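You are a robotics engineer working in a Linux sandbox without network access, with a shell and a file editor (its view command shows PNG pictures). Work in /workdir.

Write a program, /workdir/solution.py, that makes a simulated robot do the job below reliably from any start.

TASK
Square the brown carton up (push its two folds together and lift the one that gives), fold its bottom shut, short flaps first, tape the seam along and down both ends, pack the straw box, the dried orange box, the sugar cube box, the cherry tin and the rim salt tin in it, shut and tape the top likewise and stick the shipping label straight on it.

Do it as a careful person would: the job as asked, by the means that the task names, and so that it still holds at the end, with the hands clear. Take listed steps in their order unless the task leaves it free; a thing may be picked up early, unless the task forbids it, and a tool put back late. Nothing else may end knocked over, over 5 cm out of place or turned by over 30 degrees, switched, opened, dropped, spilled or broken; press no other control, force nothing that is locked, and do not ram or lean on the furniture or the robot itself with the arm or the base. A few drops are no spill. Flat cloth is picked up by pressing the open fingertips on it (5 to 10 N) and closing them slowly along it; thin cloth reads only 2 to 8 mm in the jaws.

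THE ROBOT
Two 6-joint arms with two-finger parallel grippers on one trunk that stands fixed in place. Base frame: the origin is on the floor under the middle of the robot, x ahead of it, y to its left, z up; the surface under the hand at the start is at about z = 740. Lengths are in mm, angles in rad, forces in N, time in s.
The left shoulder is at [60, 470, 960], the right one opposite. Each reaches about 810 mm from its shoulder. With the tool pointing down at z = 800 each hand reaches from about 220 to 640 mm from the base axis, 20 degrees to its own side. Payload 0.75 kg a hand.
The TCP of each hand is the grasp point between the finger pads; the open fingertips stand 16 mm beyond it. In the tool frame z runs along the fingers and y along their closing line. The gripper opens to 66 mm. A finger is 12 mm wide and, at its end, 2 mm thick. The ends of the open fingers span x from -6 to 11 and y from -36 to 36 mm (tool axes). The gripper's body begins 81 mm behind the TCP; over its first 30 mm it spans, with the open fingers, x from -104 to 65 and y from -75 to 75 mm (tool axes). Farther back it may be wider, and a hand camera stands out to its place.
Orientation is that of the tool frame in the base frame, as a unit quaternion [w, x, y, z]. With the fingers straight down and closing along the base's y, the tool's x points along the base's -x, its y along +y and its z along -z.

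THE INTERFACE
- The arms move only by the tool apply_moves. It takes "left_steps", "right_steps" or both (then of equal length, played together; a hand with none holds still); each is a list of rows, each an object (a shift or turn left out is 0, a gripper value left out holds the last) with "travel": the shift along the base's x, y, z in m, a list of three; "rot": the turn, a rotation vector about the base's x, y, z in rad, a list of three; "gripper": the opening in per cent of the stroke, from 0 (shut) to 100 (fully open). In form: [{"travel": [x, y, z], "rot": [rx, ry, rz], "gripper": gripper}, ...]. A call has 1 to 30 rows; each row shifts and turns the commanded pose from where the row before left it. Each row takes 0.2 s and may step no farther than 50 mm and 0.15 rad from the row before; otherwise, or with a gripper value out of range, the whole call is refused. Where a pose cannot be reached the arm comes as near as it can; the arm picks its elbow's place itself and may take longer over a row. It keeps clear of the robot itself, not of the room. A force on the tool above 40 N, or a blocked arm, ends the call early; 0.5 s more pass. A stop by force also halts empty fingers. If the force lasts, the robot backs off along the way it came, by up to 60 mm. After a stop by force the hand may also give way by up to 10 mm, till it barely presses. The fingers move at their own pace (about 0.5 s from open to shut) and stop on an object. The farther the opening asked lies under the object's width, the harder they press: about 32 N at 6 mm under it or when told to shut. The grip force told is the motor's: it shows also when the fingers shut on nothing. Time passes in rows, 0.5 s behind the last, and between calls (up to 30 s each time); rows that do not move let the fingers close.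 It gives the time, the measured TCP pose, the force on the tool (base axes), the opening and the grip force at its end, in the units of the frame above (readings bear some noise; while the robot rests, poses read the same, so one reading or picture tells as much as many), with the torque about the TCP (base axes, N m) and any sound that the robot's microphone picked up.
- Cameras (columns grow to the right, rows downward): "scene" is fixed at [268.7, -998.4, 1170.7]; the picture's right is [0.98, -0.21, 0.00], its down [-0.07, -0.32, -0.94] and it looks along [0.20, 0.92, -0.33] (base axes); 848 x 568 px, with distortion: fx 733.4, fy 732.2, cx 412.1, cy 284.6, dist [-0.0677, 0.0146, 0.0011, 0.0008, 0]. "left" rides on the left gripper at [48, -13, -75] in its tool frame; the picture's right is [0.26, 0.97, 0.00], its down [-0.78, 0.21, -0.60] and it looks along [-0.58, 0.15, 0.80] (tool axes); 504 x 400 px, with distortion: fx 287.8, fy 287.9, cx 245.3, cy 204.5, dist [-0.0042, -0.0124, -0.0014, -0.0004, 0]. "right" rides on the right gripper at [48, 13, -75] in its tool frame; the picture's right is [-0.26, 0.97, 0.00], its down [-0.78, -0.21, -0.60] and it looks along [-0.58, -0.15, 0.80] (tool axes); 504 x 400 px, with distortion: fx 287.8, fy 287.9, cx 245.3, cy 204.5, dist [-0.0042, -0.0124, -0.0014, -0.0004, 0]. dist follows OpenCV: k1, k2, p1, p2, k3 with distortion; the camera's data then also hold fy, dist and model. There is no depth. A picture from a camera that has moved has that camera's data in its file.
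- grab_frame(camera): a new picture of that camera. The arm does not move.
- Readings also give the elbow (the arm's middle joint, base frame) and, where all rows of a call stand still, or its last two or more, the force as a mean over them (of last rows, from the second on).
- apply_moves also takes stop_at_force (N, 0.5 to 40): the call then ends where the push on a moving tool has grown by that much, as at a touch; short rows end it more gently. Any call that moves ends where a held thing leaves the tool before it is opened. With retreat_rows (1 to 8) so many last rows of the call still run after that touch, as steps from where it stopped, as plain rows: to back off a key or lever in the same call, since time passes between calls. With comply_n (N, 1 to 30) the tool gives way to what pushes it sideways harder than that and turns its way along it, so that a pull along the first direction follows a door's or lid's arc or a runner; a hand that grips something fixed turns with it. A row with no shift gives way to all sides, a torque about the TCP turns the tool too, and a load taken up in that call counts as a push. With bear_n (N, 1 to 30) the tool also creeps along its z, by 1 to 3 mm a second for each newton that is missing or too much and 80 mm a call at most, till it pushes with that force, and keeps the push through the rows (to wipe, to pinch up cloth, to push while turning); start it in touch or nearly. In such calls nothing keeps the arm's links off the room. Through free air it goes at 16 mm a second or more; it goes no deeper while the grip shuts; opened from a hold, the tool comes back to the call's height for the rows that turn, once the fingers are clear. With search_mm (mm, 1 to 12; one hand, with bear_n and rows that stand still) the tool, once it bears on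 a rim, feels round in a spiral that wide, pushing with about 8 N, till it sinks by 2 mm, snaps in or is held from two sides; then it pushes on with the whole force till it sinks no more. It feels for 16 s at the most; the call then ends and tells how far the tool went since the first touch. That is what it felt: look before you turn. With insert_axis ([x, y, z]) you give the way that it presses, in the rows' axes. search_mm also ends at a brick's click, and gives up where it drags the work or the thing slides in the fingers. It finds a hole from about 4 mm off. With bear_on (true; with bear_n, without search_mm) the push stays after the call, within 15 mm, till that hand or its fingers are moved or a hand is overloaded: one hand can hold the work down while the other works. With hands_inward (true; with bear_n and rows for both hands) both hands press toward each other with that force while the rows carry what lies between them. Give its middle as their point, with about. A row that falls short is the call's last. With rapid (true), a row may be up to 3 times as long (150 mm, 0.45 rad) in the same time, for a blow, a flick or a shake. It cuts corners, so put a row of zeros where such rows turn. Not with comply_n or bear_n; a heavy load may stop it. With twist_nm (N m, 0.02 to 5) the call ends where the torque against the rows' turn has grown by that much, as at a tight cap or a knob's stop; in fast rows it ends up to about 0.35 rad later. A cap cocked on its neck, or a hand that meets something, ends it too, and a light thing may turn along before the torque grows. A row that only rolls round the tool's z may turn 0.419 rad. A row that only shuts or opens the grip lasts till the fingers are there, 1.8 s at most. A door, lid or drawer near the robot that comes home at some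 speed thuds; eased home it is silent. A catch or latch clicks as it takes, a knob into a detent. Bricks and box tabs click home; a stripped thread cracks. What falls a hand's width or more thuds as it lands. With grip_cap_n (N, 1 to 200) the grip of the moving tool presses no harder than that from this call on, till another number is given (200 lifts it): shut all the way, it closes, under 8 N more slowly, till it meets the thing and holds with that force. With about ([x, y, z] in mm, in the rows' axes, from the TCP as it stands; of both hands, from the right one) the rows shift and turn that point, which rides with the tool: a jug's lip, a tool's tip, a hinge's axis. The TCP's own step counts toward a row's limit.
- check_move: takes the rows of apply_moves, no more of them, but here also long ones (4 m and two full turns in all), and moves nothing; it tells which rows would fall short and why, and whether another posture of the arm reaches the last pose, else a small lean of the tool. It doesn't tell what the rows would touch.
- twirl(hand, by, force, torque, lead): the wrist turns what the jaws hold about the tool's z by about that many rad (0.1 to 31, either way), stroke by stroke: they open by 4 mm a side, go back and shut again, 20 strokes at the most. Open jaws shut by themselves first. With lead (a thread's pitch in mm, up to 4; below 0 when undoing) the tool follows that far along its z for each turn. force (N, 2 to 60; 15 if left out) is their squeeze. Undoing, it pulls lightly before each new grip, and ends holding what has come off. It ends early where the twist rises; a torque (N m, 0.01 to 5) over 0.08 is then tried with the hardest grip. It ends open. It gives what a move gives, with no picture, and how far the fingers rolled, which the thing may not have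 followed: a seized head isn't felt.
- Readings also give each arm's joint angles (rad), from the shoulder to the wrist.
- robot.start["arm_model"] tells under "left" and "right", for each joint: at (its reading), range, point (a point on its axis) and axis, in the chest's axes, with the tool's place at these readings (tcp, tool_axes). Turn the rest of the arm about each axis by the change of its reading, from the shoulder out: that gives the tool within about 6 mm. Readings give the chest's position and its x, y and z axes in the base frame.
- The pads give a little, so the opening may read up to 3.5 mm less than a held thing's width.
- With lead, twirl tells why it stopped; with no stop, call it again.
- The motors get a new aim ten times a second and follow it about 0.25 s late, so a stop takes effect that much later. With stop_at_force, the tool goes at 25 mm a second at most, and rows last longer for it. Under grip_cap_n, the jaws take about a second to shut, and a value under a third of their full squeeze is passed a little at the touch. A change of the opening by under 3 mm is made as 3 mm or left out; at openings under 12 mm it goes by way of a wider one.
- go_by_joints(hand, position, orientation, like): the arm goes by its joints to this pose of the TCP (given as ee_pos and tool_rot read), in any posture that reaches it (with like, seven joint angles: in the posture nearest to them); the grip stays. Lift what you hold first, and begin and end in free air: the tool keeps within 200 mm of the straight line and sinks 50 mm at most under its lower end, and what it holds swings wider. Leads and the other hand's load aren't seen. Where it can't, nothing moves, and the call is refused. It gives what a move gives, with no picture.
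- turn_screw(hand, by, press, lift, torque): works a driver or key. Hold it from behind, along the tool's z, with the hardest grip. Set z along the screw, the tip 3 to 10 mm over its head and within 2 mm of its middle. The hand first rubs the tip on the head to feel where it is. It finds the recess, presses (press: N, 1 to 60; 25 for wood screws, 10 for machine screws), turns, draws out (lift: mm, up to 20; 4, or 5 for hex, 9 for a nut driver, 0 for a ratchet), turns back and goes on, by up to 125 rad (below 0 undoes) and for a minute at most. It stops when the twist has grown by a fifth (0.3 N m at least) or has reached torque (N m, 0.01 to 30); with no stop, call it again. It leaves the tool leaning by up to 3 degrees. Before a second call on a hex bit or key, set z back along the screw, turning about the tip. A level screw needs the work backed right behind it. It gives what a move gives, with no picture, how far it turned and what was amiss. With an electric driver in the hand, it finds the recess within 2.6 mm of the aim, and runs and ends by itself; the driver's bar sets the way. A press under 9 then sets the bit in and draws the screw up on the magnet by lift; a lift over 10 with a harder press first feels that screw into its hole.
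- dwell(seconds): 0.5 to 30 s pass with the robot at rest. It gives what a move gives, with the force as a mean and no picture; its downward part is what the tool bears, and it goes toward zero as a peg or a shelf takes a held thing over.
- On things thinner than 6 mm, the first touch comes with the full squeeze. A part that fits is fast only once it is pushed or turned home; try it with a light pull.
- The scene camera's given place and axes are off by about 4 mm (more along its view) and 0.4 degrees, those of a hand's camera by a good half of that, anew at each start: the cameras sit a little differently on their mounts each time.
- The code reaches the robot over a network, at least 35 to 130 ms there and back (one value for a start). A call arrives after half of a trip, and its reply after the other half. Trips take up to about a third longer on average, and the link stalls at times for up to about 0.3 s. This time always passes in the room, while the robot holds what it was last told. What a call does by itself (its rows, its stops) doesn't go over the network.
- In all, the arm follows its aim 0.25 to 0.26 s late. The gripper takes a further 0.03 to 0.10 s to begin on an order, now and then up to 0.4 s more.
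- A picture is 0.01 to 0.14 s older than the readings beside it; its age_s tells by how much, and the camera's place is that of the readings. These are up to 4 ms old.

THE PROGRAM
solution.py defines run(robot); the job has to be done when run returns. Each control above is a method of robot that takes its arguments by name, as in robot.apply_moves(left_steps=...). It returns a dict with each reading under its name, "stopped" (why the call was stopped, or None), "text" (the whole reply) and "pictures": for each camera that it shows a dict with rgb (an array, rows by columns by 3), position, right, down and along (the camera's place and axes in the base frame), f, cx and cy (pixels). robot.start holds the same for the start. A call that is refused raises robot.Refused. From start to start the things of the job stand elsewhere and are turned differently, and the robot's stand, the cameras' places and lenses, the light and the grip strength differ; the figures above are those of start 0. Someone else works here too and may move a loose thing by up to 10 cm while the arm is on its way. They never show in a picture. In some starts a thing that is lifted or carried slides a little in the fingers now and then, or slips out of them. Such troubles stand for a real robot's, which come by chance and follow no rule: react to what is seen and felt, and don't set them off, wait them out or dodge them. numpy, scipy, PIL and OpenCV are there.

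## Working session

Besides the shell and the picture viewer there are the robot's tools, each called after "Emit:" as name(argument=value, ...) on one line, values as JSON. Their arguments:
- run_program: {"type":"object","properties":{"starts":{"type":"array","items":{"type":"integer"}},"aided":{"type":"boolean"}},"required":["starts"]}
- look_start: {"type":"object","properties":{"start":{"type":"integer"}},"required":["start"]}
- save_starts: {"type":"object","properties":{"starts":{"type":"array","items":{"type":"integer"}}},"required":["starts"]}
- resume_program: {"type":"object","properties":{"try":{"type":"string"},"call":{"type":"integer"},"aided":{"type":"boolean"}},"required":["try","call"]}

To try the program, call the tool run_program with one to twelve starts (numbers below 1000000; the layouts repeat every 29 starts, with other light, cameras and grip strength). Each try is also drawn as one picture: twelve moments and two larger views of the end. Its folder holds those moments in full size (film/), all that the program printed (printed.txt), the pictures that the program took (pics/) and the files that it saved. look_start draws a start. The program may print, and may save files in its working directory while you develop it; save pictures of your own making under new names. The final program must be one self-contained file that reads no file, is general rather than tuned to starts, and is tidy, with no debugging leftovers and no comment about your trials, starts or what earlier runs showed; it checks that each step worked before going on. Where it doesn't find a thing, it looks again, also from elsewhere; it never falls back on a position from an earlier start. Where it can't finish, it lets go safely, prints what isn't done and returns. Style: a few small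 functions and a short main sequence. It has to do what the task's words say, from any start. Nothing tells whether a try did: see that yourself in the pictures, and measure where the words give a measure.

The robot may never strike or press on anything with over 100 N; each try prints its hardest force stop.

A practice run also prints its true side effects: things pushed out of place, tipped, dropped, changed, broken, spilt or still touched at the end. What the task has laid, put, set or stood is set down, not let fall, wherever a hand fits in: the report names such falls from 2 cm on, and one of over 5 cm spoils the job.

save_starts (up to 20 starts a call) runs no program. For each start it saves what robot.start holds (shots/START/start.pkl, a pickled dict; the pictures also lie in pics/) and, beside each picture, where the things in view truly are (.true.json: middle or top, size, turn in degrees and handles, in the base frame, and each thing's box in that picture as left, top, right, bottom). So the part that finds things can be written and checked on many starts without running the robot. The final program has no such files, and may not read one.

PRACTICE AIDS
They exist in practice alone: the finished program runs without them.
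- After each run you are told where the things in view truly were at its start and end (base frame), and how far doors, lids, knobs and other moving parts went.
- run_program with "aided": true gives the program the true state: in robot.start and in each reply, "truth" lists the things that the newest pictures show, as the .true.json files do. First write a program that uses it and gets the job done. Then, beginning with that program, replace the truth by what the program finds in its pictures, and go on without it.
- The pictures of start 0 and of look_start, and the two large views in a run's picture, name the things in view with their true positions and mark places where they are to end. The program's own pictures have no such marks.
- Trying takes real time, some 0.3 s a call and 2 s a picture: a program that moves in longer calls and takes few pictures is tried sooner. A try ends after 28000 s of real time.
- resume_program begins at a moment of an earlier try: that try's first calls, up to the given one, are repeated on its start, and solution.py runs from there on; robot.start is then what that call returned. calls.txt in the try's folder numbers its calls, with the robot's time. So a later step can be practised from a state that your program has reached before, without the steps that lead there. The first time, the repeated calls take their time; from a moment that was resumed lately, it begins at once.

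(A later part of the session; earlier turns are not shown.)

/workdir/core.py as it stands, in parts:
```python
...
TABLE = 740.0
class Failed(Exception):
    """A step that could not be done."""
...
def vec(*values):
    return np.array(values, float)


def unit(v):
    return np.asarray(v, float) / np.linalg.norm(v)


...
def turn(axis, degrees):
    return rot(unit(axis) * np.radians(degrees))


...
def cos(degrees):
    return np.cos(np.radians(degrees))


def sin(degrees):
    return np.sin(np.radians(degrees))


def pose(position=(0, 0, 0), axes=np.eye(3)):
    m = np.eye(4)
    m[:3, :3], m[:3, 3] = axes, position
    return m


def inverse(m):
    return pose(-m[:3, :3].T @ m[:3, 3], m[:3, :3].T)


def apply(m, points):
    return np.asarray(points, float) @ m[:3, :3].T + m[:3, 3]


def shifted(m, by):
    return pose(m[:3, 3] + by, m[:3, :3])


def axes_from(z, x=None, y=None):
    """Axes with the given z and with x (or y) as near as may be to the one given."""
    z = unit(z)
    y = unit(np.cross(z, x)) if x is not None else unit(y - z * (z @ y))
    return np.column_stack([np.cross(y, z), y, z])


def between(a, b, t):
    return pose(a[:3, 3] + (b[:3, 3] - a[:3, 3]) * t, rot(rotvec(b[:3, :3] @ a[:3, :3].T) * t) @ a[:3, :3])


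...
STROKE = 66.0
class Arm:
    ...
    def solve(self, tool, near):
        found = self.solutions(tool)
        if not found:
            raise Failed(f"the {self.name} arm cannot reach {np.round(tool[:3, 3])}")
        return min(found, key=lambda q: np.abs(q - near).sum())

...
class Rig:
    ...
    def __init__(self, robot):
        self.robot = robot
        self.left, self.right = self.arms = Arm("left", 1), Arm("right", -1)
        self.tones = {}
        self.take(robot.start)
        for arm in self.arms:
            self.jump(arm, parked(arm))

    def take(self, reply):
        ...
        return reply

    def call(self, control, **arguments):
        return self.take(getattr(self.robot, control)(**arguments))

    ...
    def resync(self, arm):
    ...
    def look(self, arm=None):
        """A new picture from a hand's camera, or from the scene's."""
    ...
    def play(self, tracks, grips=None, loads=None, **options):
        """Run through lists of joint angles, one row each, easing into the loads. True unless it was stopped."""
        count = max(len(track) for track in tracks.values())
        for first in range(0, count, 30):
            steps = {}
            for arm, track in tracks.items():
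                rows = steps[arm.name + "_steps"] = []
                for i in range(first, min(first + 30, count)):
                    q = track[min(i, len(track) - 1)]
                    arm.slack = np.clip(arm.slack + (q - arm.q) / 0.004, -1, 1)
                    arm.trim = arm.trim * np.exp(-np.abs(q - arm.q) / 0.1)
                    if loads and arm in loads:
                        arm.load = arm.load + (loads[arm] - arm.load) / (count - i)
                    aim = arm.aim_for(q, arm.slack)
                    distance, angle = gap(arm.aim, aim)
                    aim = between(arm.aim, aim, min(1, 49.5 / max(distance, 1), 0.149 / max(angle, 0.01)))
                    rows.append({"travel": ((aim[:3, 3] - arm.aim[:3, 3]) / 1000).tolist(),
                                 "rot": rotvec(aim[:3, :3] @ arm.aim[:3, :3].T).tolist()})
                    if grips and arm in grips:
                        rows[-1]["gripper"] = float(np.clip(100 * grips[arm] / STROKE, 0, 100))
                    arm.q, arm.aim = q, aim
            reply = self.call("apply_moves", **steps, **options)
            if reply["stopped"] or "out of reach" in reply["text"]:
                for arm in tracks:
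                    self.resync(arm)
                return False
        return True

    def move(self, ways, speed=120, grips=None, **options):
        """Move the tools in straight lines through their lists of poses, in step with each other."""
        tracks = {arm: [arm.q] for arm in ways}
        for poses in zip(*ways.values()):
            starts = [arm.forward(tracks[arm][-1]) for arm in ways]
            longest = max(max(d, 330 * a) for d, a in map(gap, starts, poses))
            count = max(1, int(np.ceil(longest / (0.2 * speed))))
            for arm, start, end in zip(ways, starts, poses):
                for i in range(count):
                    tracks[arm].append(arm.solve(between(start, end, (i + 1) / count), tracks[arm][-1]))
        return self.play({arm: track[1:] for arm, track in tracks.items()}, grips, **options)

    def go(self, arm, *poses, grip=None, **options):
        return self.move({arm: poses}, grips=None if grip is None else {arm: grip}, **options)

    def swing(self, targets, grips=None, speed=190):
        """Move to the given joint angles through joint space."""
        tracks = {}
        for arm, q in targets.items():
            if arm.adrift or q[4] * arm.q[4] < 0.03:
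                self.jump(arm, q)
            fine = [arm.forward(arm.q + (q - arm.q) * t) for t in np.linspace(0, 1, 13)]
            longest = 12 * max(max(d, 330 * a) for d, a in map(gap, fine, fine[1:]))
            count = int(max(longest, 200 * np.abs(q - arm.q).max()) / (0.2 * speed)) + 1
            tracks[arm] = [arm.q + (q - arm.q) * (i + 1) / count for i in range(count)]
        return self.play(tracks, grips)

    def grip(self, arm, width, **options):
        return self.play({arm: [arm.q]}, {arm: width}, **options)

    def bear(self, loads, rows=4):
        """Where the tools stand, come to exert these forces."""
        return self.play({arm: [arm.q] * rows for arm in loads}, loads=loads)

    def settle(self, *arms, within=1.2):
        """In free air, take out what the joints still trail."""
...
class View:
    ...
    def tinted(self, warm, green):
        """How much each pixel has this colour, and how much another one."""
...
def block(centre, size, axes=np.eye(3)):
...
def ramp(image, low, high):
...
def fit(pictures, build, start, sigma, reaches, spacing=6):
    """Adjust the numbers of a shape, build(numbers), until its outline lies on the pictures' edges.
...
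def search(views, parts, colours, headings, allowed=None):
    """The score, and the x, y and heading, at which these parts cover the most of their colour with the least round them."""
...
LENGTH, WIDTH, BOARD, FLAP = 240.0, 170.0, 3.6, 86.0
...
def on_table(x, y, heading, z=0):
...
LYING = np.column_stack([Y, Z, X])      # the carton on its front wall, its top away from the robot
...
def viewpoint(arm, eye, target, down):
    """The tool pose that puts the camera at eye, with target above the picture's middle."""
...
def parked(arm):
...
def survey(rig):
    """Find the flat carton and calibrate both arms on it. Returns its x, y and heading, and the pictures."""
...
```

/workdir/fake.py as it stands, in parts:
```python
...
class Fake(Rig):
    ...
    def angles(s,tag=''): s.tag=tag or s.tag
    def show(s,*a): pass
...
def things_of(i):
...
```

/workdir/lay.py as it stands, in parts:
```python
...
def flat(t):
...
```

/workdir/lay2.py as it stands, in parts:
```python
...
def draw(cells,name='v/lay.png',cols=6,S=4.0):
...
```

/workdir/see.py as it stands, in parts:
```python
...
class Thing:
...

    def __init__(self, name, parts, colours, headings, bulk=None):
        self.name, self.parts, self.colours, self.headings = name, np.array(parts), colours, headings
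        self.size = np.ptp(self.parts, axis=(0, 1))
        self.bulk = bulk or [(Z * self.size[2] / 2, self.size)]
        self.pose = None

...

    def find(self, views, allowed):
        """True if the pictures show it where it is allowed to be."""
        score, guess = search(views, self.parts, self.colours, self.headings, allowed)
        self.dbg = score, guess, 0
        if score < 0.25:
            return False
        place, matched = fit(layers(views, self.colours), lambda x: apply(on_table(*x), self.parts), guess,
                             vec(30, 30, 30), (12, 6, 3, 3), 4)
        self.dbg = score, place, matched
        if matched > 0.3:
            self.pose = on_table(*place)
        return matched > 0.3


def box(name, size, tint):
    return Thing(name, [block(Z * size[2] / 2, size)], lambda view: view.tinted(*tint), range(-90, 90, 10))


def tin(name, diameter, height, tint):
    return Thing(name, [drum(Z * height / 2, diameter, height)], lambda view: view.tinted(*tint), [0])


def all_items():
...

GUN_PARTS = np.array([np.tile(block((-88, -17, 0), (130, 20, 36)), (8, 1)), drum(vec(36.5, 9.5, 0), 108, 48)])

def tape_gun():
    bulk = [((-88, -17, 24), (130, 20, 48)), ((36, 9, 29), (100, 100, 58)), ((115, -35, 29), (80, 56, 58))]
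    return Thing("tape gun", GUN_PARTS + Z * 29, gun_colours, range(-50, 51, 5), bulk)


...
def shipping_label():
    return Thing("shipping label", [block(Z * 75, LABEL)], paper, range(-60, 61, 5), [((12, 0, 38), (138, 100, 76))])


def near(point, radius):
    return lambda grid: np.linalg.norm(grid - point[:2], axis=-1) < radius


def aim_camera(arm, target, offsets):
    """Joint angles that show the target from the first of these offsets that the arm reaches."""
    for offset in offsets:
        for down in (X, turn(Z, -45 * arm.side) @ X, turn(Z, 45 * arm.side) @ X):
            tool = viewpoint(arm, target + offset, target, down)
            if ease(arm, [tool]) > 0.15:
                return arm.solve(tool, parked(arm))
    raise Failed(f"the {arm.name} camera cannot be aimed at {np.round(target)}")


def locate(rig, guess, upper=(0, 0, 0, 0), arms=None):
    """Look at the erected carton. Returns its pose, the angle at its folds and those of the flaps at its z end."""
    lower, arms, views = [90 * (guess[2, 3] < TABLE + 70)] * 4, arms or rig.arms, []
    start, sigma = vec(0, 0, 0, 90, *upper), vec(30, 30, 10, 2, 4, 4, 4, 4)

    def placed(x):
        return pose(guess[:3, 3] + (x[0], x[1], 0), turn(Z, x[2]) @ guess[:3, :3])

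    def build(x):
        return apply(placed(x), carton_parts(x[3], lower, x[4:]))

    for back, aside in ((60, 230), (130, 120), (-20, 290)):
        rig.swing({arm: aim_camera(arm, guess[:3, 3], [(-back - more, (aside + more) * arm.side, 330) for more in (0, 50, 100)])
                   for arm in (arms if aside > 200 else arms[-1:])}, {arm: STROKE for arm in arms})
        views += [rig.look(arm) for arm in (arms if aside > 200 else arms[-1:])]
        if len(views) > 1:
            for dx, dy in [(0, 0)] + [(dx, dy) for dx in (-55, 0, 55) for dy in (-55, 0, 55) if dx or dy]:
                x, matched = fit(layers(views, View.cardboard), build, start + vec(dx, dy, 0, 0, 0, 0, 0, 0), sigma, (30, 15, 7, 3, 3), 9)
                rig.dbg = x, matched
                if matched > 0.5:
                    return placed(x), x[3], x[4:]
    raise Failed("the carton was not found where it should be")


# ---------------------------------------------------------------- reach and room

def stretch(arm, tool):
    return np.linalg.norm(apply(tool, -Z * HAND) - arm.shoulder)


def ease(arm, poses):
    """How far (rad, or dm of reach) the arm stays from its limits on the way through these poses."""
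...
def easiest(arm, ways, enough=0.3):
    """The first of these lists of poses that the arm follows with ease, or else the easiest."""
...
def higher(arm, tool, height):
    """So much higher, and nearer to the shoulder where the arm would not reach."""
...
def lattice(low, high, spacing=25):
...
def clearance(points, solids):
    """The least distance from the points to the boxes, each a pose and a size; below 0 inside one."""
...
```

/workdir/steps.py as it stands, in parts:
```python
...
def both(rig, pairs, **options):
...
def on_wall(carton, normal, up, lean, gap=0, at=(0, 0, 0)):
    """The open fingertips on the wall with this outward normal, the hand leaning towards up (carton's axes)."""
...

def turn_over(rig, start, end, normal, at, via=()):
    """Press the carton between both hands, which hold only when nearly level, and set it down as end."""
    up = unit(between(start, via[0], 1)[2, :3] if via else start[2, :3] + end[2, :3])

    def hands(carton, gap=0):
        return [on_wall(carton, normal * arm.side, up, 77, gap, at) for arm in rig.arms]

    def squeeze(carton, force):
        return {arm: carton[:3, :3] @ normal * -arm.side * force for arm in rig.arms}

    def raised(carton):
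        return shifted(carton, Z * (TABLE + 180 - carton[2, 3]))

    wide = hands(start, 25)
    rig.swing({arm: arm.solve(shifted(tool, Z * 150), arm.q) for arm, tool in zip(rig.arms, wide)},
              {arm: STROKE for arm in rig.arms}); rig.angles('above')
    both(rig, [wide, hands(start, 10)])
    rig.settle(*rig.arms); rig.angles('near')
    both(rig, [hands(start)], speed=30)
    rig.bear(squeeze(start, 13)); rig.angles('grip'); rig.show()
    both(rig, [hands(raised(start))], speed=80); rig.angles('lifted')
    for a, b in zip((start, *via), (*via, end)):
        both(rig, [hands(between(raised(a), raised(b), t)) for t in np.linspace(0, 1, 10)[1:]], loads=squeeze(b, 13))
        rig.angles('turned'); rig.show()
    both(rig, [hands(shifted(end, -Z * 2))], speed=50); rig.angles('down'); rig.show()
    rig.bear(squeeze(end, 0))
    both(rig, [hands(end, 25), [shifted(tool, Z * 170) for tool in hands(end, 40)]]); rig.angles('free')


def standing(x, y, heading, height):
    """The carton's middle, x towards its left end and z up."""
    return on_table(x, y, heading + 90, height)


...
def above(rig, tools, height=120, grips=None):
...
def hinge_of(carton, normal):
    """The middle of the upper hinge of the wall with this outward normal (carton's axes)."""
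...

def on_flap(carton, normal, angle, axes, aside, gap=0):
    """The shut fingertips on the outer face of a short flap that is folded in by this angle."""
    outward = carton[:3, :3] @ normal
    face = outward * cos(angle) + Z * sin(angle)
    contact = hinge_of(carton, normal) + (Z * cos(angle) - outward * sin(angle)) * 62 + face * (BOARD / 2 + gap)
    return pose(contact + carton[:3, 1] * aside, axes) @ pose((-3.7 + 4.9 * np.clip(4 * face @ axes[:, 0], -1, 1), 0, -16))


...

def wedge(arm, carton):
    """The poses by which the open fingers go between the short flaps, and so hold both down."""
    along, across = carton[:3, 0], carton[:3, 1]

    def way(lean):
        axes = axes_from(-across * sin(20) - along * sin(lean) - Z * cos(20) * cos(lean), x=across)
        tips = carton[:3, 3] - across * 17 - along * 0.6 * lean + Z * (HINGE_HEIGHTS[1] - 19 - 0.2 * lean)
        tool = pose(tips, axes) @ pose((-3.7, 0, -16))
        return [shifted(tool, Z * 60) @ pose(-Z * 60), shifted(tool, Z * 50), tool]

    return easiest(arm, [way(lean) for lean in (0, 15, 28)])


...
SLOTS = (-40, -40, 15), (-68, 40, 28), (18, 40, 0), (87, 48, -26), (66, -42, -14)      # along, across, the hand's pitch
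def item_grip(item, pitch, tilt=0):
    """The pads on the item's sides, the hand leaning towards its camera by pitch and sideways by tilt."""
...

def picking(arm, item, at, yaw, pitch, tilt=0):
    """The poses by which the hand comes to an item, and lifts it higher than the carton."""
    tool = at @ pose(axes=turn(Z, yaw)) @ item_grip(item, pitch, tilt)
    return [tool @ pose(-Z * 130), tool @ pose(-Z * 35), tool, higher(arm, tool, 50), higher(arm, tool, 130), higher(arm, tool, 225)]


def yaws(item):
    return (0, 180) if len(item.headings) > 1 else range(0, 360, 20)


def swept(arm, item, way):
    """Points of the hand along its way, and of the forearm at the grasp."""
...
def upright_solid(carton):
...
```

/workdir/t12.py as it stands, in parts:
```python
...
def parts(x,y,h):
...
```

View /workdir/v/lay.png

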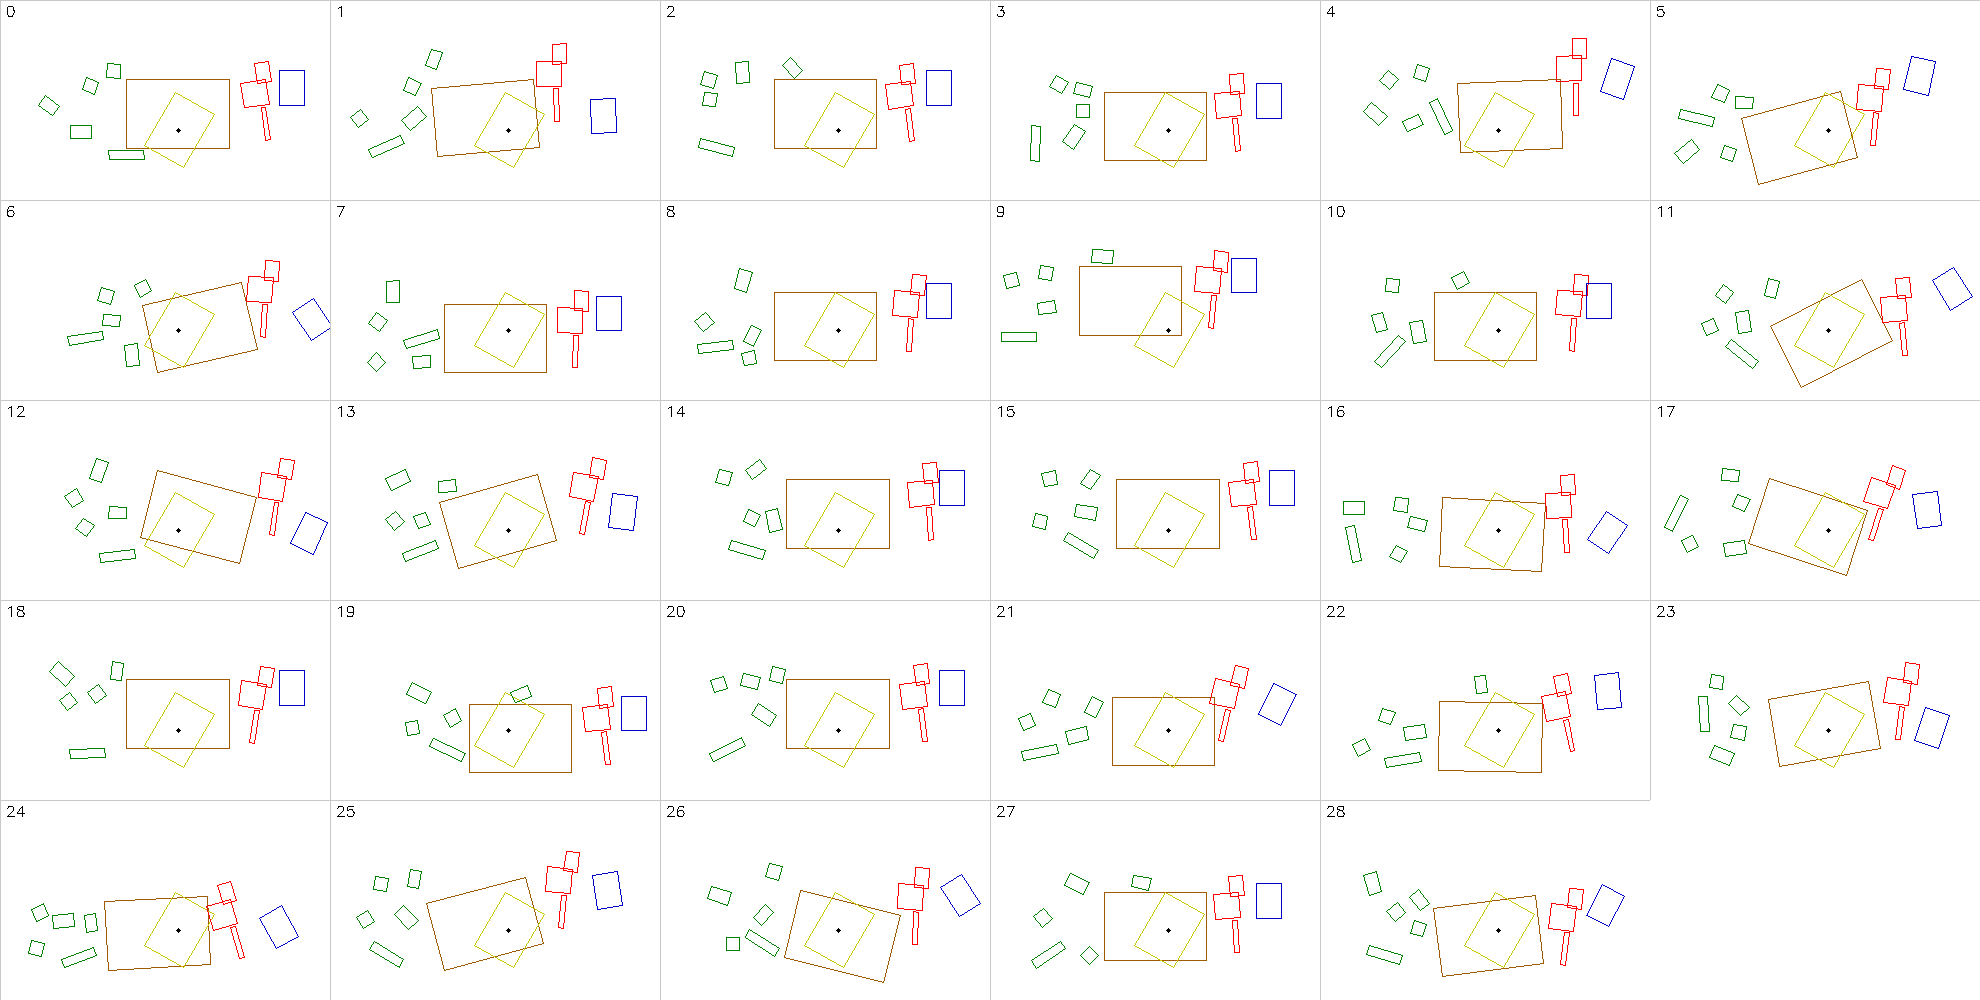

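```bash
cd /workdir && cp steps.py steps_old.py && cp see.py see_old.py && cp core.py core_old.py && python - <<'E'
s=open('core.py').read()
s=s.replace('''        """Run through lists of joint angles, one row each, easing into the loads. True unless it was stopped."""''','''        """Run through lists of joint angles, one row each, easing into the loads."""''')
s=s.replace('''                    self.resync(arm)
                return False
        return True
''','''                    self.resync(arm)
                raise Failed(f"a move was cut short: {reply['stopped'] or 'out of reach'}")
''')
s=s.replace('''        return self.play({arm: track[1:] for''','''        self.play({arm: track[1:] for''').replace('return self.move({arm: poses}','self.move({arm: poses}').replace('return self.play(tracks, grips)','self.play(tracks, grips)').replace('return self.play({arm: [arm.q]}','self.play({arm: [arm.q]}').replace('return self.play({arm: [arm.q] * rows','self.play({arm: [arm.q] * rows')
s=s.replace('''        self.tones = {}
''','''        self.tones, self.heard = {}, ""
''').replace('''        return self.take(getattr(self.robot, control)(**arguments))''','''        reply = getattr(self.robot, control)(**arguments)
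        self.heard += "".join(line for line in reply["text"].splitlines() if line.startswith("heard"))
        return self.take(reply)''')
open('core.py','w').write(s)

s=open('steps.py').read()
a,b=s.index('def on_flap('),s.index('def wedge(')
s=s[:a]+'''def on_flap(carton, normal, angle, axes, gap=0):
    """The shut fingertips on the outer face of a short flap that is folded in by this angle."""
    outward = carton[:3, :3] @ normal
    face = outward * cos(angle) + Z * sin(angle)
    contact = hinge_of(carton, normal) + (Z * cos(angle) - outward * sin(angle)) * 62 + face * (BOARD / 2 + gap)
    return pose(contact, axes) @ pose((-3.7 + 4.9 * np.clip(4 * face @ axes[:, 0], -1, 1), 0, -16))


def folding(arm, carton):
    """The poses by which a hand folds in its short flap."""
    normal = X * arm.side
    inward = carton[:3, :3] @ -normal

    def way(lean, roll):
        axes = axes_from(inward * sin(lean) - Z * cos(lean), x=inward * roll)
        start = on_flap(carton, normal, 0, axes, 22)
        return [shifted(start, Z * 50), start] + [on_flap(carton, normal, a, axes) for a in np.linspace(0, 130, 15)]

    return easiest(arm, [way(lean, roll) for lean in (20, 10) for roll in (1, -1)], 0.2)


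def fold_short_flaps(rig, carton):
    """Both at once, so that the carton doesn't slide, and so far in that they stay nearly shut."""
    ways = {arm: folding(arm, carton) for arm in rig.arms}
    above(rig, {arm: way[0] for arm, way in ways.items()}, 0, {arm: 0 for arm in rig.arms}); rig.angles('above')
    rig.move({arm: way[1:2] for arm, way in ways.items()})
    rig.settle(*rig.arms); rig.angles('near')
    rig.move({arm: way[2:] for arm, way in ways.items()}, speed=70); rig.angles('fold'); rig.show()
    rig.call("dwell", seconds=8)
    rig.move({arm: [way[-4], way[-6], higher(arm, way[-6], 130)] for arm, way in ways.items()}); rig.angles('off')


'''+s[b:]
a,b=s.index('def turn_over('),s.index('def standing(')
s=s[:a]+'''def stand_up(rig, start, end):
    """Press the lying carton between both hands, which hold only when nearly level, and stand it on its top flaps."""
    end = end @ pose(axes=turn(Z, -90) @ turn(Y, 90) @ LYING)
    up = unit(start[2, :3] + end[2, :3])

    def hands(carton, gap=0):
        return [on_wall(carton, X * arm.side, up, 77, gap, (0, 45, -10)) for arm in rig.arms]

    def squeeze(carton, force):
        return {arm: carton[:3, 0] * -arm.side * force for arm in rig.arms}

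    def raised(carton):
        return shifted(carton, Z * (TABLE + 180 - carton[2, 3]))

    wide = hands(start, 25)
    rig.swing({arm: arm.solve(shifted(tool, Z * 150), arm.q) for arm, tool in zip(rig.arms, wide)},
              {arm: STROKE for arm in rig.arms}); rig.angles('above')
    both(rig, [wide, hands(start, 10)])
    rig.settle(*rig.arms); rig.angles('near')
    both(rig, [hands(start)], speed=30)
    rig.bear(squeeze(start, 13)); rig.angles('grip'); rig.show()
    both(rig, [hands(raised(start))], speed=80); rig.angles('lifted')
    both(rig, [hands(between(raised(start), raised(end), t)) for t in np.linspace(0, 1, 10)[1:]], loads=squeeze(end, 13))
    rig.angles('turned'); rig.show()
    both(rig, [hands(shifted(end, -Z * 2))], speed=50); rig.angles('down'); rig.show()
    rig.bear(squeeze(end, 0))
    both(rig, [hands(end, 25), [shifted(tool, Z * 170) for tool in hands(end, 40)]]); rig.angles('free')


'''+s[b:]
open('steps.py','w').write(s)
E
grep -n "heard" runs/083_start0/printed.txt | head -5; cat t12.py | head -40; cat t11.py
```

```text
4:  #169 >> ['heard: rip']
7:  #171 >> ['heard: rip']
9:  #172 >> ['heard: rip']
11:  #179 >> ['heard: rip, rip, rip, rip']
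14:  #181 >> ['heard: rip']
from fake import *
from steps import *
from gun import dense
L,R=Arm('left',1),Arm('right',-1)
def stroke(C,beta):
    H=pose((-52,-16,-4),turn(Y,-beta)@turn(X,180))
    return [taping(C,H,*s) for s in dense([(-END-22,55,14),(-END,55,10),(-END,-12,14),(-108,-15,16),(0,-12,28),(110,-12,52),(END+2,-6,55),(END,68,55),(END+22,58,40),(END+20,-35,38)],60)]
def parts(x,y,h):
    o={}
    for z in (ON_FLAPS,ON_BOTTOM):
        C=standing(x,y,h,z)
        e=dict(f=max(min(ease(a,folding(a,C,t)) for a in(L,R)) for t in (22,32)),w=ease(R,wedge(R,C)),l=ease(L,dragging(L,C,90)),r=ease(R,dragging(R,C,-40)),h=ease(L,[holding_seam(C,50),shifted(holding_seam(C,20),C[:3,1]*-65)]),t=min(ease(R,stroke(C,b)) for b in(43,49)))
        if z==ON_FLAPS: W=flipping(C,standing(x,max(y+50,20),85,ON_BOTTOM)); e['p']=min(ease(a,w) for a,w in zip((L,R),zip(*W)))
        for k,v in e.items(): o[k.upper() if z==ON_BOTTOM else k]=v
    k=min(o,key=o.get); return f'{k}{o[k]*100:4.0f}'
if __name__=='__main__':
  for h in (50,56,62):
    print('h',h)
    for y in (0,-30,-60,-90,-120,-150): print(f'{y:5d}',*(parts(x,y,h) for x in (340,370,400,430,460,490)))
from fake import *
from steps import *
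L=Arm('left',1); items=all_items()
C=standing(400,30,85,ON_BOTTOM); I=inverse(C)
walls=[(C@pose((0,s*86.8,45)),(250,3.6,186)) for s in(1,-1)]+[(C@pose((s*121.8,0,45)),(3.6,180,186)) for s in(1,-1)]+[(C@pose((0,0,FLOOR-5)),(240,170,10))]
packed=[]
for it,sl in zip(items,SLOTS):
    W=stowing(L,C,it,sl); D=[between(a,b,t) for a,b in zip(W,W[1:]) for t in np.linspace(0,1,5)]
    P=np.vstack([hand_at(T,it.size[1]+12) for T in D]); body=np.vstack([apply(T@inverse(item_grip(it,sl[2])),it.parts[0]) for T in D])
    def sdm(P,th):
        c=apply(inverse(th.pose),P)
        return clearance(P,th.solids()) if len(th.headings)>1 else np.maximum(np.hypot(c[:,0],c[:,1])-th.size[0]/2,c[:,2]-th.size[2]).min()
    print(it.name,'ease',round(ease(L,W),2),'hand-walls',[round(clearance(P,[w])) for w in walls],'item-walls',[round(clearance(body,[w])) for w in walls],'hand-items',[round(sdm(P,p)) for p in packed],'item-items',[round(sdm(body,p)) for p in packed])
    it.pose=C@pose((sl[0],sl[1],FLOOR)); packed.append(it)
for h in (70,80,90,100):
  print(h,[(x,next((y for y in range(-120,300,5) if min(ease(L,stowing(L,standing(x,y,h,ON_BOTTOM),it,sl)) for it,sl in zip(items,SLOTS))>.06),None)) for x in (320,360,400,440,480,520)])
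```

```bash
cd /workdir && python - <<'E'
s=open('see.py').read()
s=s.replace('''    def __init__(self, name, parts, colours, headings, bulk=None):
        self.name, self.parts, self.colours, self.headings = name, np.array(parts), colours, headings
''','''    def __init__(self, name, parts, colours, headings, span, bulk=None):
        self.name, self.parts, self.colours, self.headings, self.span = name, np.array(parts), colours, headings, span
''')
s=s.replace('''    def find(self, views, allowed):
        """True if the pictures show it where it is allowed to be."""
        score, guess = search(views, self.parts, self.colours, self.headings, allowed)
''','''    def allowed(self, grid):
        """Where it may be: near its last place, or else within its span of y."""
        if self.pose is not None:
            return np.linalg.norm(grid - self.pose[:2, 3], axis=-1) < 140
        return (self.span[0] < grid[..., 1]) & (grid[..., 1] < self.span[1]) & (grid[..., 0] < self.span[2])

    def find(self, views):
        """True if the pictures show it."""
        score, guess = search(views, self.parts, self.colours, self.headings, self.allowed)
''')
s=s.replace('range(-90, 90, 10))','range(-90, 90, 10), (-160, 720, 800))').replace('view.tinted(*tint), [0])','view.tinted(*tint), [0], (-160, 720, 800))')
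s=s.replace('range(-50, 51, 5), bulk)','range(-50, 51, 5), (-560, -150, 700), bulk)').replace('range(-60, 61, 5), [((12','range(-60, 61, 5), (-700, -250, 670), [((12')
s=s.replace('(130, 20, 36)), (8, 1))','(129, 19.5, 35.5)), (8, 1))')
a,b=s.index('def near('),s.index('def aim_camera(')
s=s[:a]+s[b:]
a,b=s.index('def aim_camera('),s.index('def locate(')
s=s[:a]+'''def aim_camera(arm, target, offsets):
    """Joint angles that show the target from the first of these offsets that the arm reaches."""
    for offset in offsets:
        for down in (X, turn(Z, -45 * arm.side) @ X, turn(Z, 45 * arm.side) @ X):
            tool = viewpoint(arm, target + offset, target, down)
            if ease(arm, [tool]) > 0.15:
                return arm.solve(tool, parked(arm))
    raise Failed(f"the {arm.name} camera cannot be aimed at {np.round(target)}")


def look_at(rig, arm, x, y):
    """A picture of this place on the table, from over the carton's height."""
    target = vec(x, y, TABLE)
    back = (arm.shoulder + X * 150 - target) * (1, 1, 0)
    rig.swing({arm: aim_camera(arm, target, [back * share + Z * 380 for share in np.arange(0.1, 1, 0.1)])}, {arm: STROKE})
    return rig.look(arm)


def seek(rig, thing):
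    """Look where the thing was last seen, then all over its side of the table."""
    arm = rig.left if thing.span[1] > 0 else rig.right
    places = [] if thing.pose is None else [thing.pose[:2, 3] + by for by in ((0, 0), (-70, 70), (-70, -70))]
    for x, y in places + [(x, y * arm.side) for x, y in ((450, 330), (580, 150), (600, 450), (350, 520), (330, 200), (560, -50))]:
        if thing.find([look_at(rig, arm, x, y)]):
            return
    raise Failed(f"the {thing.name} was not found")


def gun_in_hand(rig):
    """The pose of the hand on the gun, from the red handle and the amber roll as its camera sees them."""
    view = rig.look(rig.right)
    red, amber = ramp(-view.green, 0.12, 0.3), ramp(view.warm + view.green, 0.55, 0.9)

    def grip(x):
        return pose(x[:3], turn(Z, x[3]) @ turn(Y, -x[4]) @ turn(X, 180))

    x, matched = fit([(view, (red, 1 - red), slice(1)), (view, (amber, 1 - amber), slice(1, 2))],
                     lambda x: apply(view.tool @ inverse(grip(x)), GUN_PARTS),
                     vec(-51, -17, -3, 0, 46), vec(8, 1, 4, 1, 10), (30, 15, 8, 4, 4))
    rig.dbg = x, matched
    if matched < 0.2 or not 25 < x[4] < 62:
        raise Failed("the tape gun does not sit well in the hand")
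    return grip(x)


'''+s[b:]
s=s.replace('vec(30, 30, 10, 2, 4, 4, 4, 4)','vec(30, 30, 10, 10, 4, 4, 4, 4)')
open('see.py','w').write(s)
E
cat > job.py <<'E'
from steps import *


# ---------------------------------------------------------------- sharing out the table

class Bench:
    """The things on the table, and the places where the carton has its short flaps folded, is taped and is packed."""

    def __init__(self, rig):
        place, views = survey(rig)
        self.flat = on_table(*place)
        self.items, self.gun, self.label = all_items(), tape_gun(), shipping_label()
        views += [look_at(rig, arm, *at) for arm, at in ((rig.left, (450, 380)), (rig.right, (500, -430)))]
        for thing in (*self.items, self.gun, self.label):
            if not thing.find(views[-2:]) and not thing.find(views):
                seek(rig, thing)
        self.plan(rig)

    def plan(self, rig):
        corners = [apply(self.flat, block(0 * Z, (274, 410, 0)))] + [apply(item.pose, item.parts[0]) for item in self.items]
        self.sure = cv2.convexHull(np.vstack(corners)[:, :2].astype(np.float32))
        self.packed = []
        x = np.clip(410, self.flat[0, 3] - 60, self.flat[0, 3] + 40)

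        def off_gun(place):
            return min(20, clearance(footprint(place), self.gun.solids()))

        self.short = max(((x, y, 3) for y in (-30, -10, 10)), key=off_gun)
        self.taping = max(((x - back, y, 60) for y in (-70, -55, -45, -35) for back in (0, 20, 35)), key=off_gun)
        places = [(x + more, 470 - np.sqrt(565 ** 2 - (x + more - 60) ** 2), heading)
                  for more in (0, -20, 20, 40) for heading in (85, 75, 100)]
        self.packing = min(places, key=lambda place: sum(self.hinders(rig.left, item, item.pose, place) for item in self.items))

    def solids(self, item, *more):
        """All that a hand has to keep clear of while it takes this item."""
        others = [thing for thing in (*self.items, self.gun) if thing is not item and thing not in self.packed]
        return [solid for thing in others for solid in thing.solids()] + [(pose((500, 0, TABLE - 56)), (900, 2000, 100)), *more]

    def hinders(self, arm, item, at, packing):
        """True if an item there is in the carton's way, or cannot be packed from there."""
        stops = [standing(*place, 0) for place in (self.short, self.taping, packing, self.short)]
        passage = [upright_solid(between(a, b, t)) for a, b in zip(stops, stops[1:]) for t in (0, 0.33, 0.67)]
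        if clearance(apply(at, lattice(*item.parts[0][[0, -1]] if len(item.headings) > 1 else (-item.size * (.5, .5, 0), item.size * (.5, .5, 1)))), passage) < 8:
            return True
        return best_pick(arm, item, at, [(item.slot[2], 0)], self.solids(item, upright_solid(stops[2])))[0] < 0.08


def footprint(place):
    return apply(standing(*place, 30), lattice((-124, -89, 0), (124, 89, 0), 15))


def best_pick(arm, item, at, leans, solids):
    """The room (below 0 if there is none) that the best way to take the item leaves, and that way."""
    def room(way):
        margin = ease(arm, way)
        return margin if margin < 0 else min(margin, 0.25, clearance(swept(arm, item, way), solids) / 40)

    way = max((picking(arm, item, at, yaw, *lean) for lean in leans for yaw in yaws(item)), key=room)
    return room(way), way


LEANS = sorted(((pitch, tilt) for pitch in range(-50, 51, 25) for tilt in (0, -18, 18, -35, 35)), key=lambda a: abs(a[0]) + 2 * abs(a[1]))


def free_spot(arm, bench, item, grip):
    """The poses that set an item down where the table is sure to be, and where it is no longer in the way."""
    solids = bench.solids(item, (bench.flat, (294, 430, 20)))
    spots = sorted(((x, y) for x in range(240, 660, 20) for y in range(100, 600, 20)
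                    if cv2.pointPolygonTest(bench.sure, (x, y), True) > item.size[1] / 4),
                   key=lambda spot: np.hypot(spot[0] - bench.flat[0, 3], spot[1] - 300))
    for margin in (25, 12):
        for at in (on_table(*spot, heading) for spot in spots for heading in range(0, 360, 30)):
            way = lifting(arm, at @ grip)
            if (clearance(apply(at, item.parts[0]), solids[:-2] + solids[-1:]) > margin and ease(arm, way) > 0.1
                    and clearance(swept(arm, item, way), solids) > 5 and not bench.hinders(arm, item, at, bench.packing)):
                return at, way
    raise Failed(f"there is no room for the {item.name}")
E
python - <<'E'
s=open('/workdir/steps.py').read()
a,b=s.index('def picking('),s.index('def yaws(')
s=s[:a]+'''def lifting(arm, tool):
    """The poses by which the hand comes to a grasp, and lifts what it took higher than the carton."""
    return [tool @ pose(-Z * 130), tool @ pose(-Z * 35), tool, *(higher(arm, tool, height) for height in (50, 130, 225))]


def picking(arm, item, at, yaw, pitch, tilt=0):
    return lifting(arm, at @ pose(axes=turn(Z, yaw)) @ item_grip(item, pitch, tilt))


'''+s[b:]
open('/workdir/steps.py','w').write(s)
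E
cat > t14.py <<'E'
from fake import *
from job import *
from lay2 import draw
import time
def bench_of(g):
    b=Bench.__new__(Bench); b.items,b.gun,b.label,b.flat=things_of(g.i)
    for it,s in zip(b.items,SLOTS): it.slot=s
    b.plan(g); return b
if __name__=='__main__':
  C=[]
  for i in range(29):
    t0=time.time(); g=Fake(i); b=bench_of(g); L=g.left; out=[]; old=[(*s,(170,220,170)) for it in b.items for s in it.solids()]
    for it in b.items:
        if b.hinders(L,it,it.pose,b.packing):
            r,way=best_pick(L,it,it.pose,LEANS,b.solids(it,(b.flat,(274,410,14))))
            try: at,w=free_spot(L,b,it,inverse(it.pose)@way[2]); it.pose=at; o=np.round(at[:2,3])
            except Failed as e: o='NOROOM'
            out.append(f'{it.name[:5]} {r:.2f} -> {o}')
    print(i,np.round(b.short),np.round(b.taping),np.round(b.packing),'gun',round(clearance(footprint(b.taping),b.gun.solids())),*out,f'{time.time()-t0:.0f}s')
    C.append((str(i),old+[(b.flat,(274,410),(0,90,160))]+[(standing(*p,0),(248,178),c) for p,c in((b.taping,(0,200,200)),(b.packing,(200,0,200)))]+[(*s,(0,130,0)) for it in b.items for s in it.solids()]+[(*s,(0,0,255)) for s in b.gun.solids()]))
  draw(C)
E
python t14.py
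```

```text
0 [415. -30.   3.] [415. -70.  60.] [415.  30.  85.] gun 108 straw 0.13 -> [480. 300.] rim s 0.25 -> [540. 220.] 1s
1 [410. -30.   3.] [410. -70.  60.] [410.  26.  85.] gun 25 sugar 0.15 -> [520. 400.] 1s
2 [415. -30.   3.] [415. -70.  60.] [415.  30.  85.] gun 46 sugar -0.02 -> NOROOM 3s
3 [410. -30.   3.] [410. -70.  60.] [410.  26.  85.] gun 32 straw 0.25 -> [420. 400.] dried 0.25 -> [400. 300.] 1s
4 [410. -30.   3.] [410. -70.  60.] [410.  26.  85.] gun 143 straw 0.25 -> [520. 300.] 1s
5 [410. -10.   3.] [375. -55.  60.] [410.  26.  85.] gun 33 1s
6 [410. -30.   3.] [410. -70.  60.] [390.  11.  75.] gun 126 dried 0.25 -> [320. 240.] 1s
7 [410. -30.   3.] [410. -70.  60.] [410.  26.  85.] gun 40 1s
8 [410. -30.   3.] [410. -70.  60.] [410.  26.  85.] gun 60 1s
9 [465. -10.   3.] [445. -55.  60.] [465.  76.  85.] gun 25 dried 0.07 -> NOROOM 2s
10 [410. -30.   3.] [410. -70.  60.] [410.  26.  85.] gun 70 rim s 0.24 -> [500. 300.] 1s
11 [410. -30.   3.] [410. -70.  60.] [410.  26.  85.] gun 57 sugar 0.25 -> [480. 200.] 1s
12 [410. -30.   3.] [410. -70.  60.] [410.  26.  85.] gun 174 straw 0.25 -> [420. 240.] 1s
13 [410. -30.   3.] [410. -70.  60.] [410.  26.  85.] gun 111 sugar 0.22 -> [540. 320.] 1s
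14 [415. -30.   3.] [415. -70.  60.] [415.  30.  85.] gun 129 sugar 0.25 -> [500. 360.] 1s
15 [415. -30.   3.] [415. -70.  60.] [415.  30.  85.] gun 97 sugar 0.25 -> [480. 380.] 1s
16 [410. -30.   3.] [410. -70.  60.] [410.  26.  85.] gun 33 straw 0.25 -> [400. 360.] 1s
17 [410. -30.   3.] [410. -70.  60.] [410.  26.  85.] gun 34 sugar 0.19 -> [440. 320.] 1s
18 [415. -30.   3.] [415. -70.  60.] [415.  30.  85.] gun 86 sugar 0.20 -> [460. 280.] 1s
19 [410. -30.   3.] [410. -70.  60.] [390.  11.  85.] gun 142 sugar -1.00 -> [460. 260.] 1s
20 [415. -30.   3.] [415. -70.  60.] [415.  30.  85.] gun 99 0s
21 [410. -30.   3.] [410. -70.  60.] [410.  26.  85.] gun 42 1s
22 [410. -30.   3.] [410. -70.  60.] [410.  26.  85.] gun 28 sugar 0.07 -> [500. 300.] 1s
23 [410. -30.   3.] [410. -70.  60.] [410.  26.  85.] gun 79 1s
24 [410. -10.   3.] [375. -35.  60.] [410.  26.  85.] gun 10 1s
25 [410. -30.   3.] [410. -70.  60.] [410.  26.  85.] gun 47 1s
26 [410. -30.   3.] [410. -70.  60.] [410.  26.  85.] gun 82 1s
27 [410. -30.   3.] [410. -70.  60.] [410.  26.  85.] gun 29 sugar 0.03 -> [420. 300.] 1s
28 [410. -30.   3.] [410. -70.  60.] [410.  26.  85.] gun 48 1s
```

```bash
cd /workdir && python - <<'E'
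s=open('job.py').read()
a=s.index('    def hinders(')
s=s[:a]+'''    def hinders(self, arm, item, at, packing):
        """True if an item there is in the carton's way, or cannot be packed from there."""
        stops = [standing(*place, 0) for place in (self.short, self.taping, packing, self.short)]
        passage = [upright_solid(between(a, b, t)) for a, b in zip(stops, stops[1:]) for t in (0, 0.33, 0.67)]
        return (clearance(item.rim(at), passage) < 8
                or best_grip(arm, item, at, packing_grips(item), self.solids(item, upright_solid(stops[2])))[0] < 0.08)


def footprint(place):
    return apply(standing(*place, 30), lattice((-124, -89, 0), (124, 89, 0), 15))


def packing_grips(item):
    return [pose(axes=turn(Z, yaw)) @ item_grip(item, item.slot[2]) for yaw in yaws(item)]


def any_grips(item):
    """Grips from the plainest to the farthest reaching. A box that is taken askew turns square in the fingers."""
    end, askew = item.size[0] / 2 - 18, 0.9 * (STROKE - item.size[1]) + 10
    extras = [(0, 0)] + [(along, yaw) for yaw in (0, askew, -askew) for along in (end, -end)] * (len(item.headings) > 1)
    return [pose(X * along, turn(Z, yaw + more)) @ item_grip(item, pitch, tilt) for tilt in (0, 18, -18) for along, more in extras
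            for pitch in (0, 20, -20, 35, -35, 50, -50) for yaw in yaws(item)]


def best_grip(arm, item, at, grips, solids):
    """The first grip that leaves ample room, or else the roomiest, and that room: below 0 there is none."""
    best = -2, None
    for grip in grips:
        way = lifting(arm, at @ grip)
        room = ease(arm, way)
        if room > best[0]:
            best = max(best, (min(room, clearance(swept(arm, item, way), solids) / 40), grip), key=lambda option: option[0])
        if best[0] > 0.18:
            break
    return best


def free_spot(arm, bench, item, grip):
    """Where the table is sure to be, the item is no longer in the way, and the hand can set it down."""
    solids = bench.solids(item, (bench.flat, (294, 430, 20)))
    spots = sorted(((x, y) for x in range(240, 660, 20) for y in range(100, 600, 20)
                    if cv2.pointPolygonTest(bench.sure, (x, y), True) > item.size[1] / 4),
                   key=lambda spot: np.hypot(spot[0] - bench.flat[0, 3], spot[1] - 300))
    for margin in (25, 12):
        for at in (on_table(*spot, heading) for spot in spots for heading in range(0, 360, 30)):
            if (clearance(item.rim(at), solids[1:]) > margin and best_grip(arm, item, at, [grip], solids)[0] > 0.1
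                    and not bench.hinders(arm, item, at, bench.packing)):
                return at
    raise Failed(f"there is no room for the {item.name}")
'''
s=s.replace('''        """All that a hand has to keep clear of while it takes this item."""''','''        """The table, and all else that a hand has to keep clear of while it takes this item."""''')
s=s.replace('return [solid for thing in others for solid in thing.solids()] + [(pose((500, 0, TABLE - 56)), (900, 2000, 100)), *more]','return [(pose((500, 0, TABLE - 56)), (900, 2000, 100)), *more, *(solid for thing in others for solid in thing.solids())]')
open('job.py','w').write(s)
s=open('steps.py').read()
a,b=s.index('def picking('),s.index('def yaws(')
s=s[:a]+s[b:]
open('steps.py','w').write(s)
s=open('see.py').read()
s=s.replace('''    def allowed(self, grid):''','''    def rim(self, at):
        return apply(at, lattice(self.size * (-0.5, -0.5, 0.3), self.size * (0.5, 0.5, 0.3), 15))

    def allowed(self, grid):''')
open('see.py','w').write(s)
s=open('t14.py').read()
s=s.replace("r,way=best_pick(L,it,it.pose,LEANS,b.solids(it,(b.flat,(274,410,14))))","r,grip=best_grip(L,it,it.pose,any_grips(it),b.solids(it,(b.flat,(274,410,14))))")
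s=s.replace("at,w=free_spot(L,b,it,inverse(it.pose)@way[2])","at=free_spot(L,b,it,grip)").replace("{r:.2f} ->","{r:.2f} {np.round(grip[:3,3])} z{np.round(grip[:3,2],1)} y{np.round(grip[:3,1],1)} ->")
open('t14.py','w').write(s)
E
python t14.py
```

```text
0 [415. -30.   3.] [415. -70.  60.] [415.  30.  85.] gun 108 straw 0.35 [-56.   0.  24.] z[ 0. -0. -1.] y[ 0. -1.  0.] -> [480. 300.] rim s 0.24 [-1. -1. 27.] z[ 0.4  0.4 -0.8] y[-0.6  0.8  0. ] -> [540. 220.] 1s
1 [410. -30.   3.] [410. -70.  60.] [410.  26.  85.] gun 25 sugar 0.27 [-19.  -0.  29.] z[ 0.6  0.  -0.8] y[0. 1. 0.] -> [500. 400.] 1s
2 [415. -30.   3.] [415. -70.  60.] [415.  30.  85.] gun 46 sugar 0.13 [-23.   5.  24.] z[ 0.4 -0.5 -0.8] y[-0.4 -0.8  0.3] -> [480. 300.] 0s
3 [410. -30.   3.] [410. -70.  60.] [410.  26.  85.] gun 32 straw 0.35 [-4.  0. 24.] z[ 0. -0. -1.] y[ 0. -1.  0.] -> [420. 400.] dried 0.55 [ 4. -0. 32.] z[ 0.  0. -1.] y[0. 1. 0.] -> [400. 300.] 1s
4 [410. -30.   3.] [410. -70.  60.] [410.  26.  85.] gun 143 straw 0.35 [-4.  0. 24.] z[ 0. -0. -1.] y[ 0. -1.  0.] -> [520. 300.] 0s
5 [410. -10.   3.] [375. -55.  60.] [410.  26.  85.] gun 33 0s
6 [410. -30.   3.] [410. -70.  60.] [390.  11.  75.] gun 126 dried 0.55 [-4.  0. 32.] z[ 0. -0. -1.] y[ 0. -1.  0.] -> [320. 220.] 1s
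7 [410. -30.   3.] [410. -70.  60.] [410.  26.  85.] gun 40 0s
8 [410. -30.   3.] [410. -70.  60.] [410.  26.  85.] gun 60 0s
9 [465. -10.   3.] [445. -55.  60.] [465.  76.  85.] gun 25 dried 0.12 [-31.  -4.  28.] z[ 0.4  0.5 -0.8] y[ 0.4 -0.9 -0.3] -> [420. 400.] 1s
10 [410. -30.   3.] [410. -70.  60.] [410.  26.  85.] gun 70 rim s 0.20 [-0.  2. 27.] z[ 0.1 -0.6 -0.8] y[1.  0.2 0. ] -> [480. 340.] 0s
11 [410. -30.   3.] [410. -70.  60.] [410.  26.  85.] gun 57 sugar 0.31 [-1.  0. 29.] z[-0.3 -0.  -0.9] y[ 0. -1.  0.] -> [500. 220.] 0s
12 [410. -30.   3.] [410. -70.  60.] [410.  26.  85.] gun 174 straw 0.35 [-4.  0. 24.] z[ 0. -0. -1.] y[ 0. -1.  0.] -> [360. 260.] 0s
13 [410. -30.   3.] [410. -70.  60.] [410.  26.  85.] gun 111 sugar 0.26 [-2. -0. 29.] z[ 0.6  0.  -0.8] y[0. 1. 0.] -> [520. 340.] 0s
14 [415. -30.   3.] [415. -70.  60.] [415.  30.  85.] gun 129 sugar 0.30 [ 2.  0. 29.] z[-0.6 -0.  -0.8] y[ 0. -1.  0.] -> [500. 360.] 0s
15 [415. -30.   3.] [415. -70.  60.] [415.  30.  85.] gun 97 sugar 0.35 [ 1. -0. 29.] z[ 0.3  0.  -0.9] y[0. 1. 0.] -> [480. 380.] 0s
16 [410. -30.   3.] [410. -70.  60.] [410.  26.  85.] gun 33 straw 0.35 [-4.  0. 24.] z[ 0. -0. -1.] y[ 0. -1.  0.] -> [300. 260.] 0s
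17 [410. -30.   3.] [410. -70.  60.] [410.  26.  85.] gun 34 sugar 0.19 [22.  3. 26.] z[-0.3 -0.2 -0.9] y[-0.5  0.9  0. ] -> [440. 320.] 0s
18 [415. -30.   3.] [415. -70.  60.] [415.  30.  85.] gun 86 sugar 0.27 [ 2.  0. 29.] z[-0.6 -0.  -0.8] y[ 0. -1.  0.] -> [460. 300.] 0s
19 [410. -30.   3.] [410. -70.  60.] [390.  11.  85.] gun 142 sugar 0.00 [-22.   0.  27.] z[ 0.8  0.2 -0.6] y[-0.4  0.8 -0.3] -> [540. 180.] 1s
20 [415. -30.   3.] [415. -70.  60.] [415.  30.  85.] gun 99 0s
21 [410. -30.   3.] [410. -70.  60.] [410.  26.  85.] gun 42 0s
22 [410. -30.   3.] [410. -70.  60.] [410.  26.  85.] gun 28 sugar 0.18 [-20.   2.  28.] z[ 0.7 -0.4 -0.6] y[0.5 0.9 0. ] -> [480. 260.] 0s
23 [410. -30.   3.] [410. -70.  60.] [410.  26.  85.] gun 79 0s
24 [410. -10.   3.] [375. -35.  60.] [410.  26.  85.] gun 10 0s
25 [410. -30.   3.] [410. -70.  60.] [410.  26.  85.] gun 47 0s
26 [410. -30.   3.] [410. -70.  60.] [410.  26.  85.] gun 82 0s
27 [410. -30.   3.] [410. -70.  60.] [410.  26.  85.] gun 29 sugar 0.12 [20.  2. 28.] z[-0.7 -0.4 -0.6] y[ 0.5 -0.9  0. ] -> [420. 300.] 0s
28 [410. -30.   3.] [410. -70.  60.] [410.  26.  85.] gun 48 0s
```

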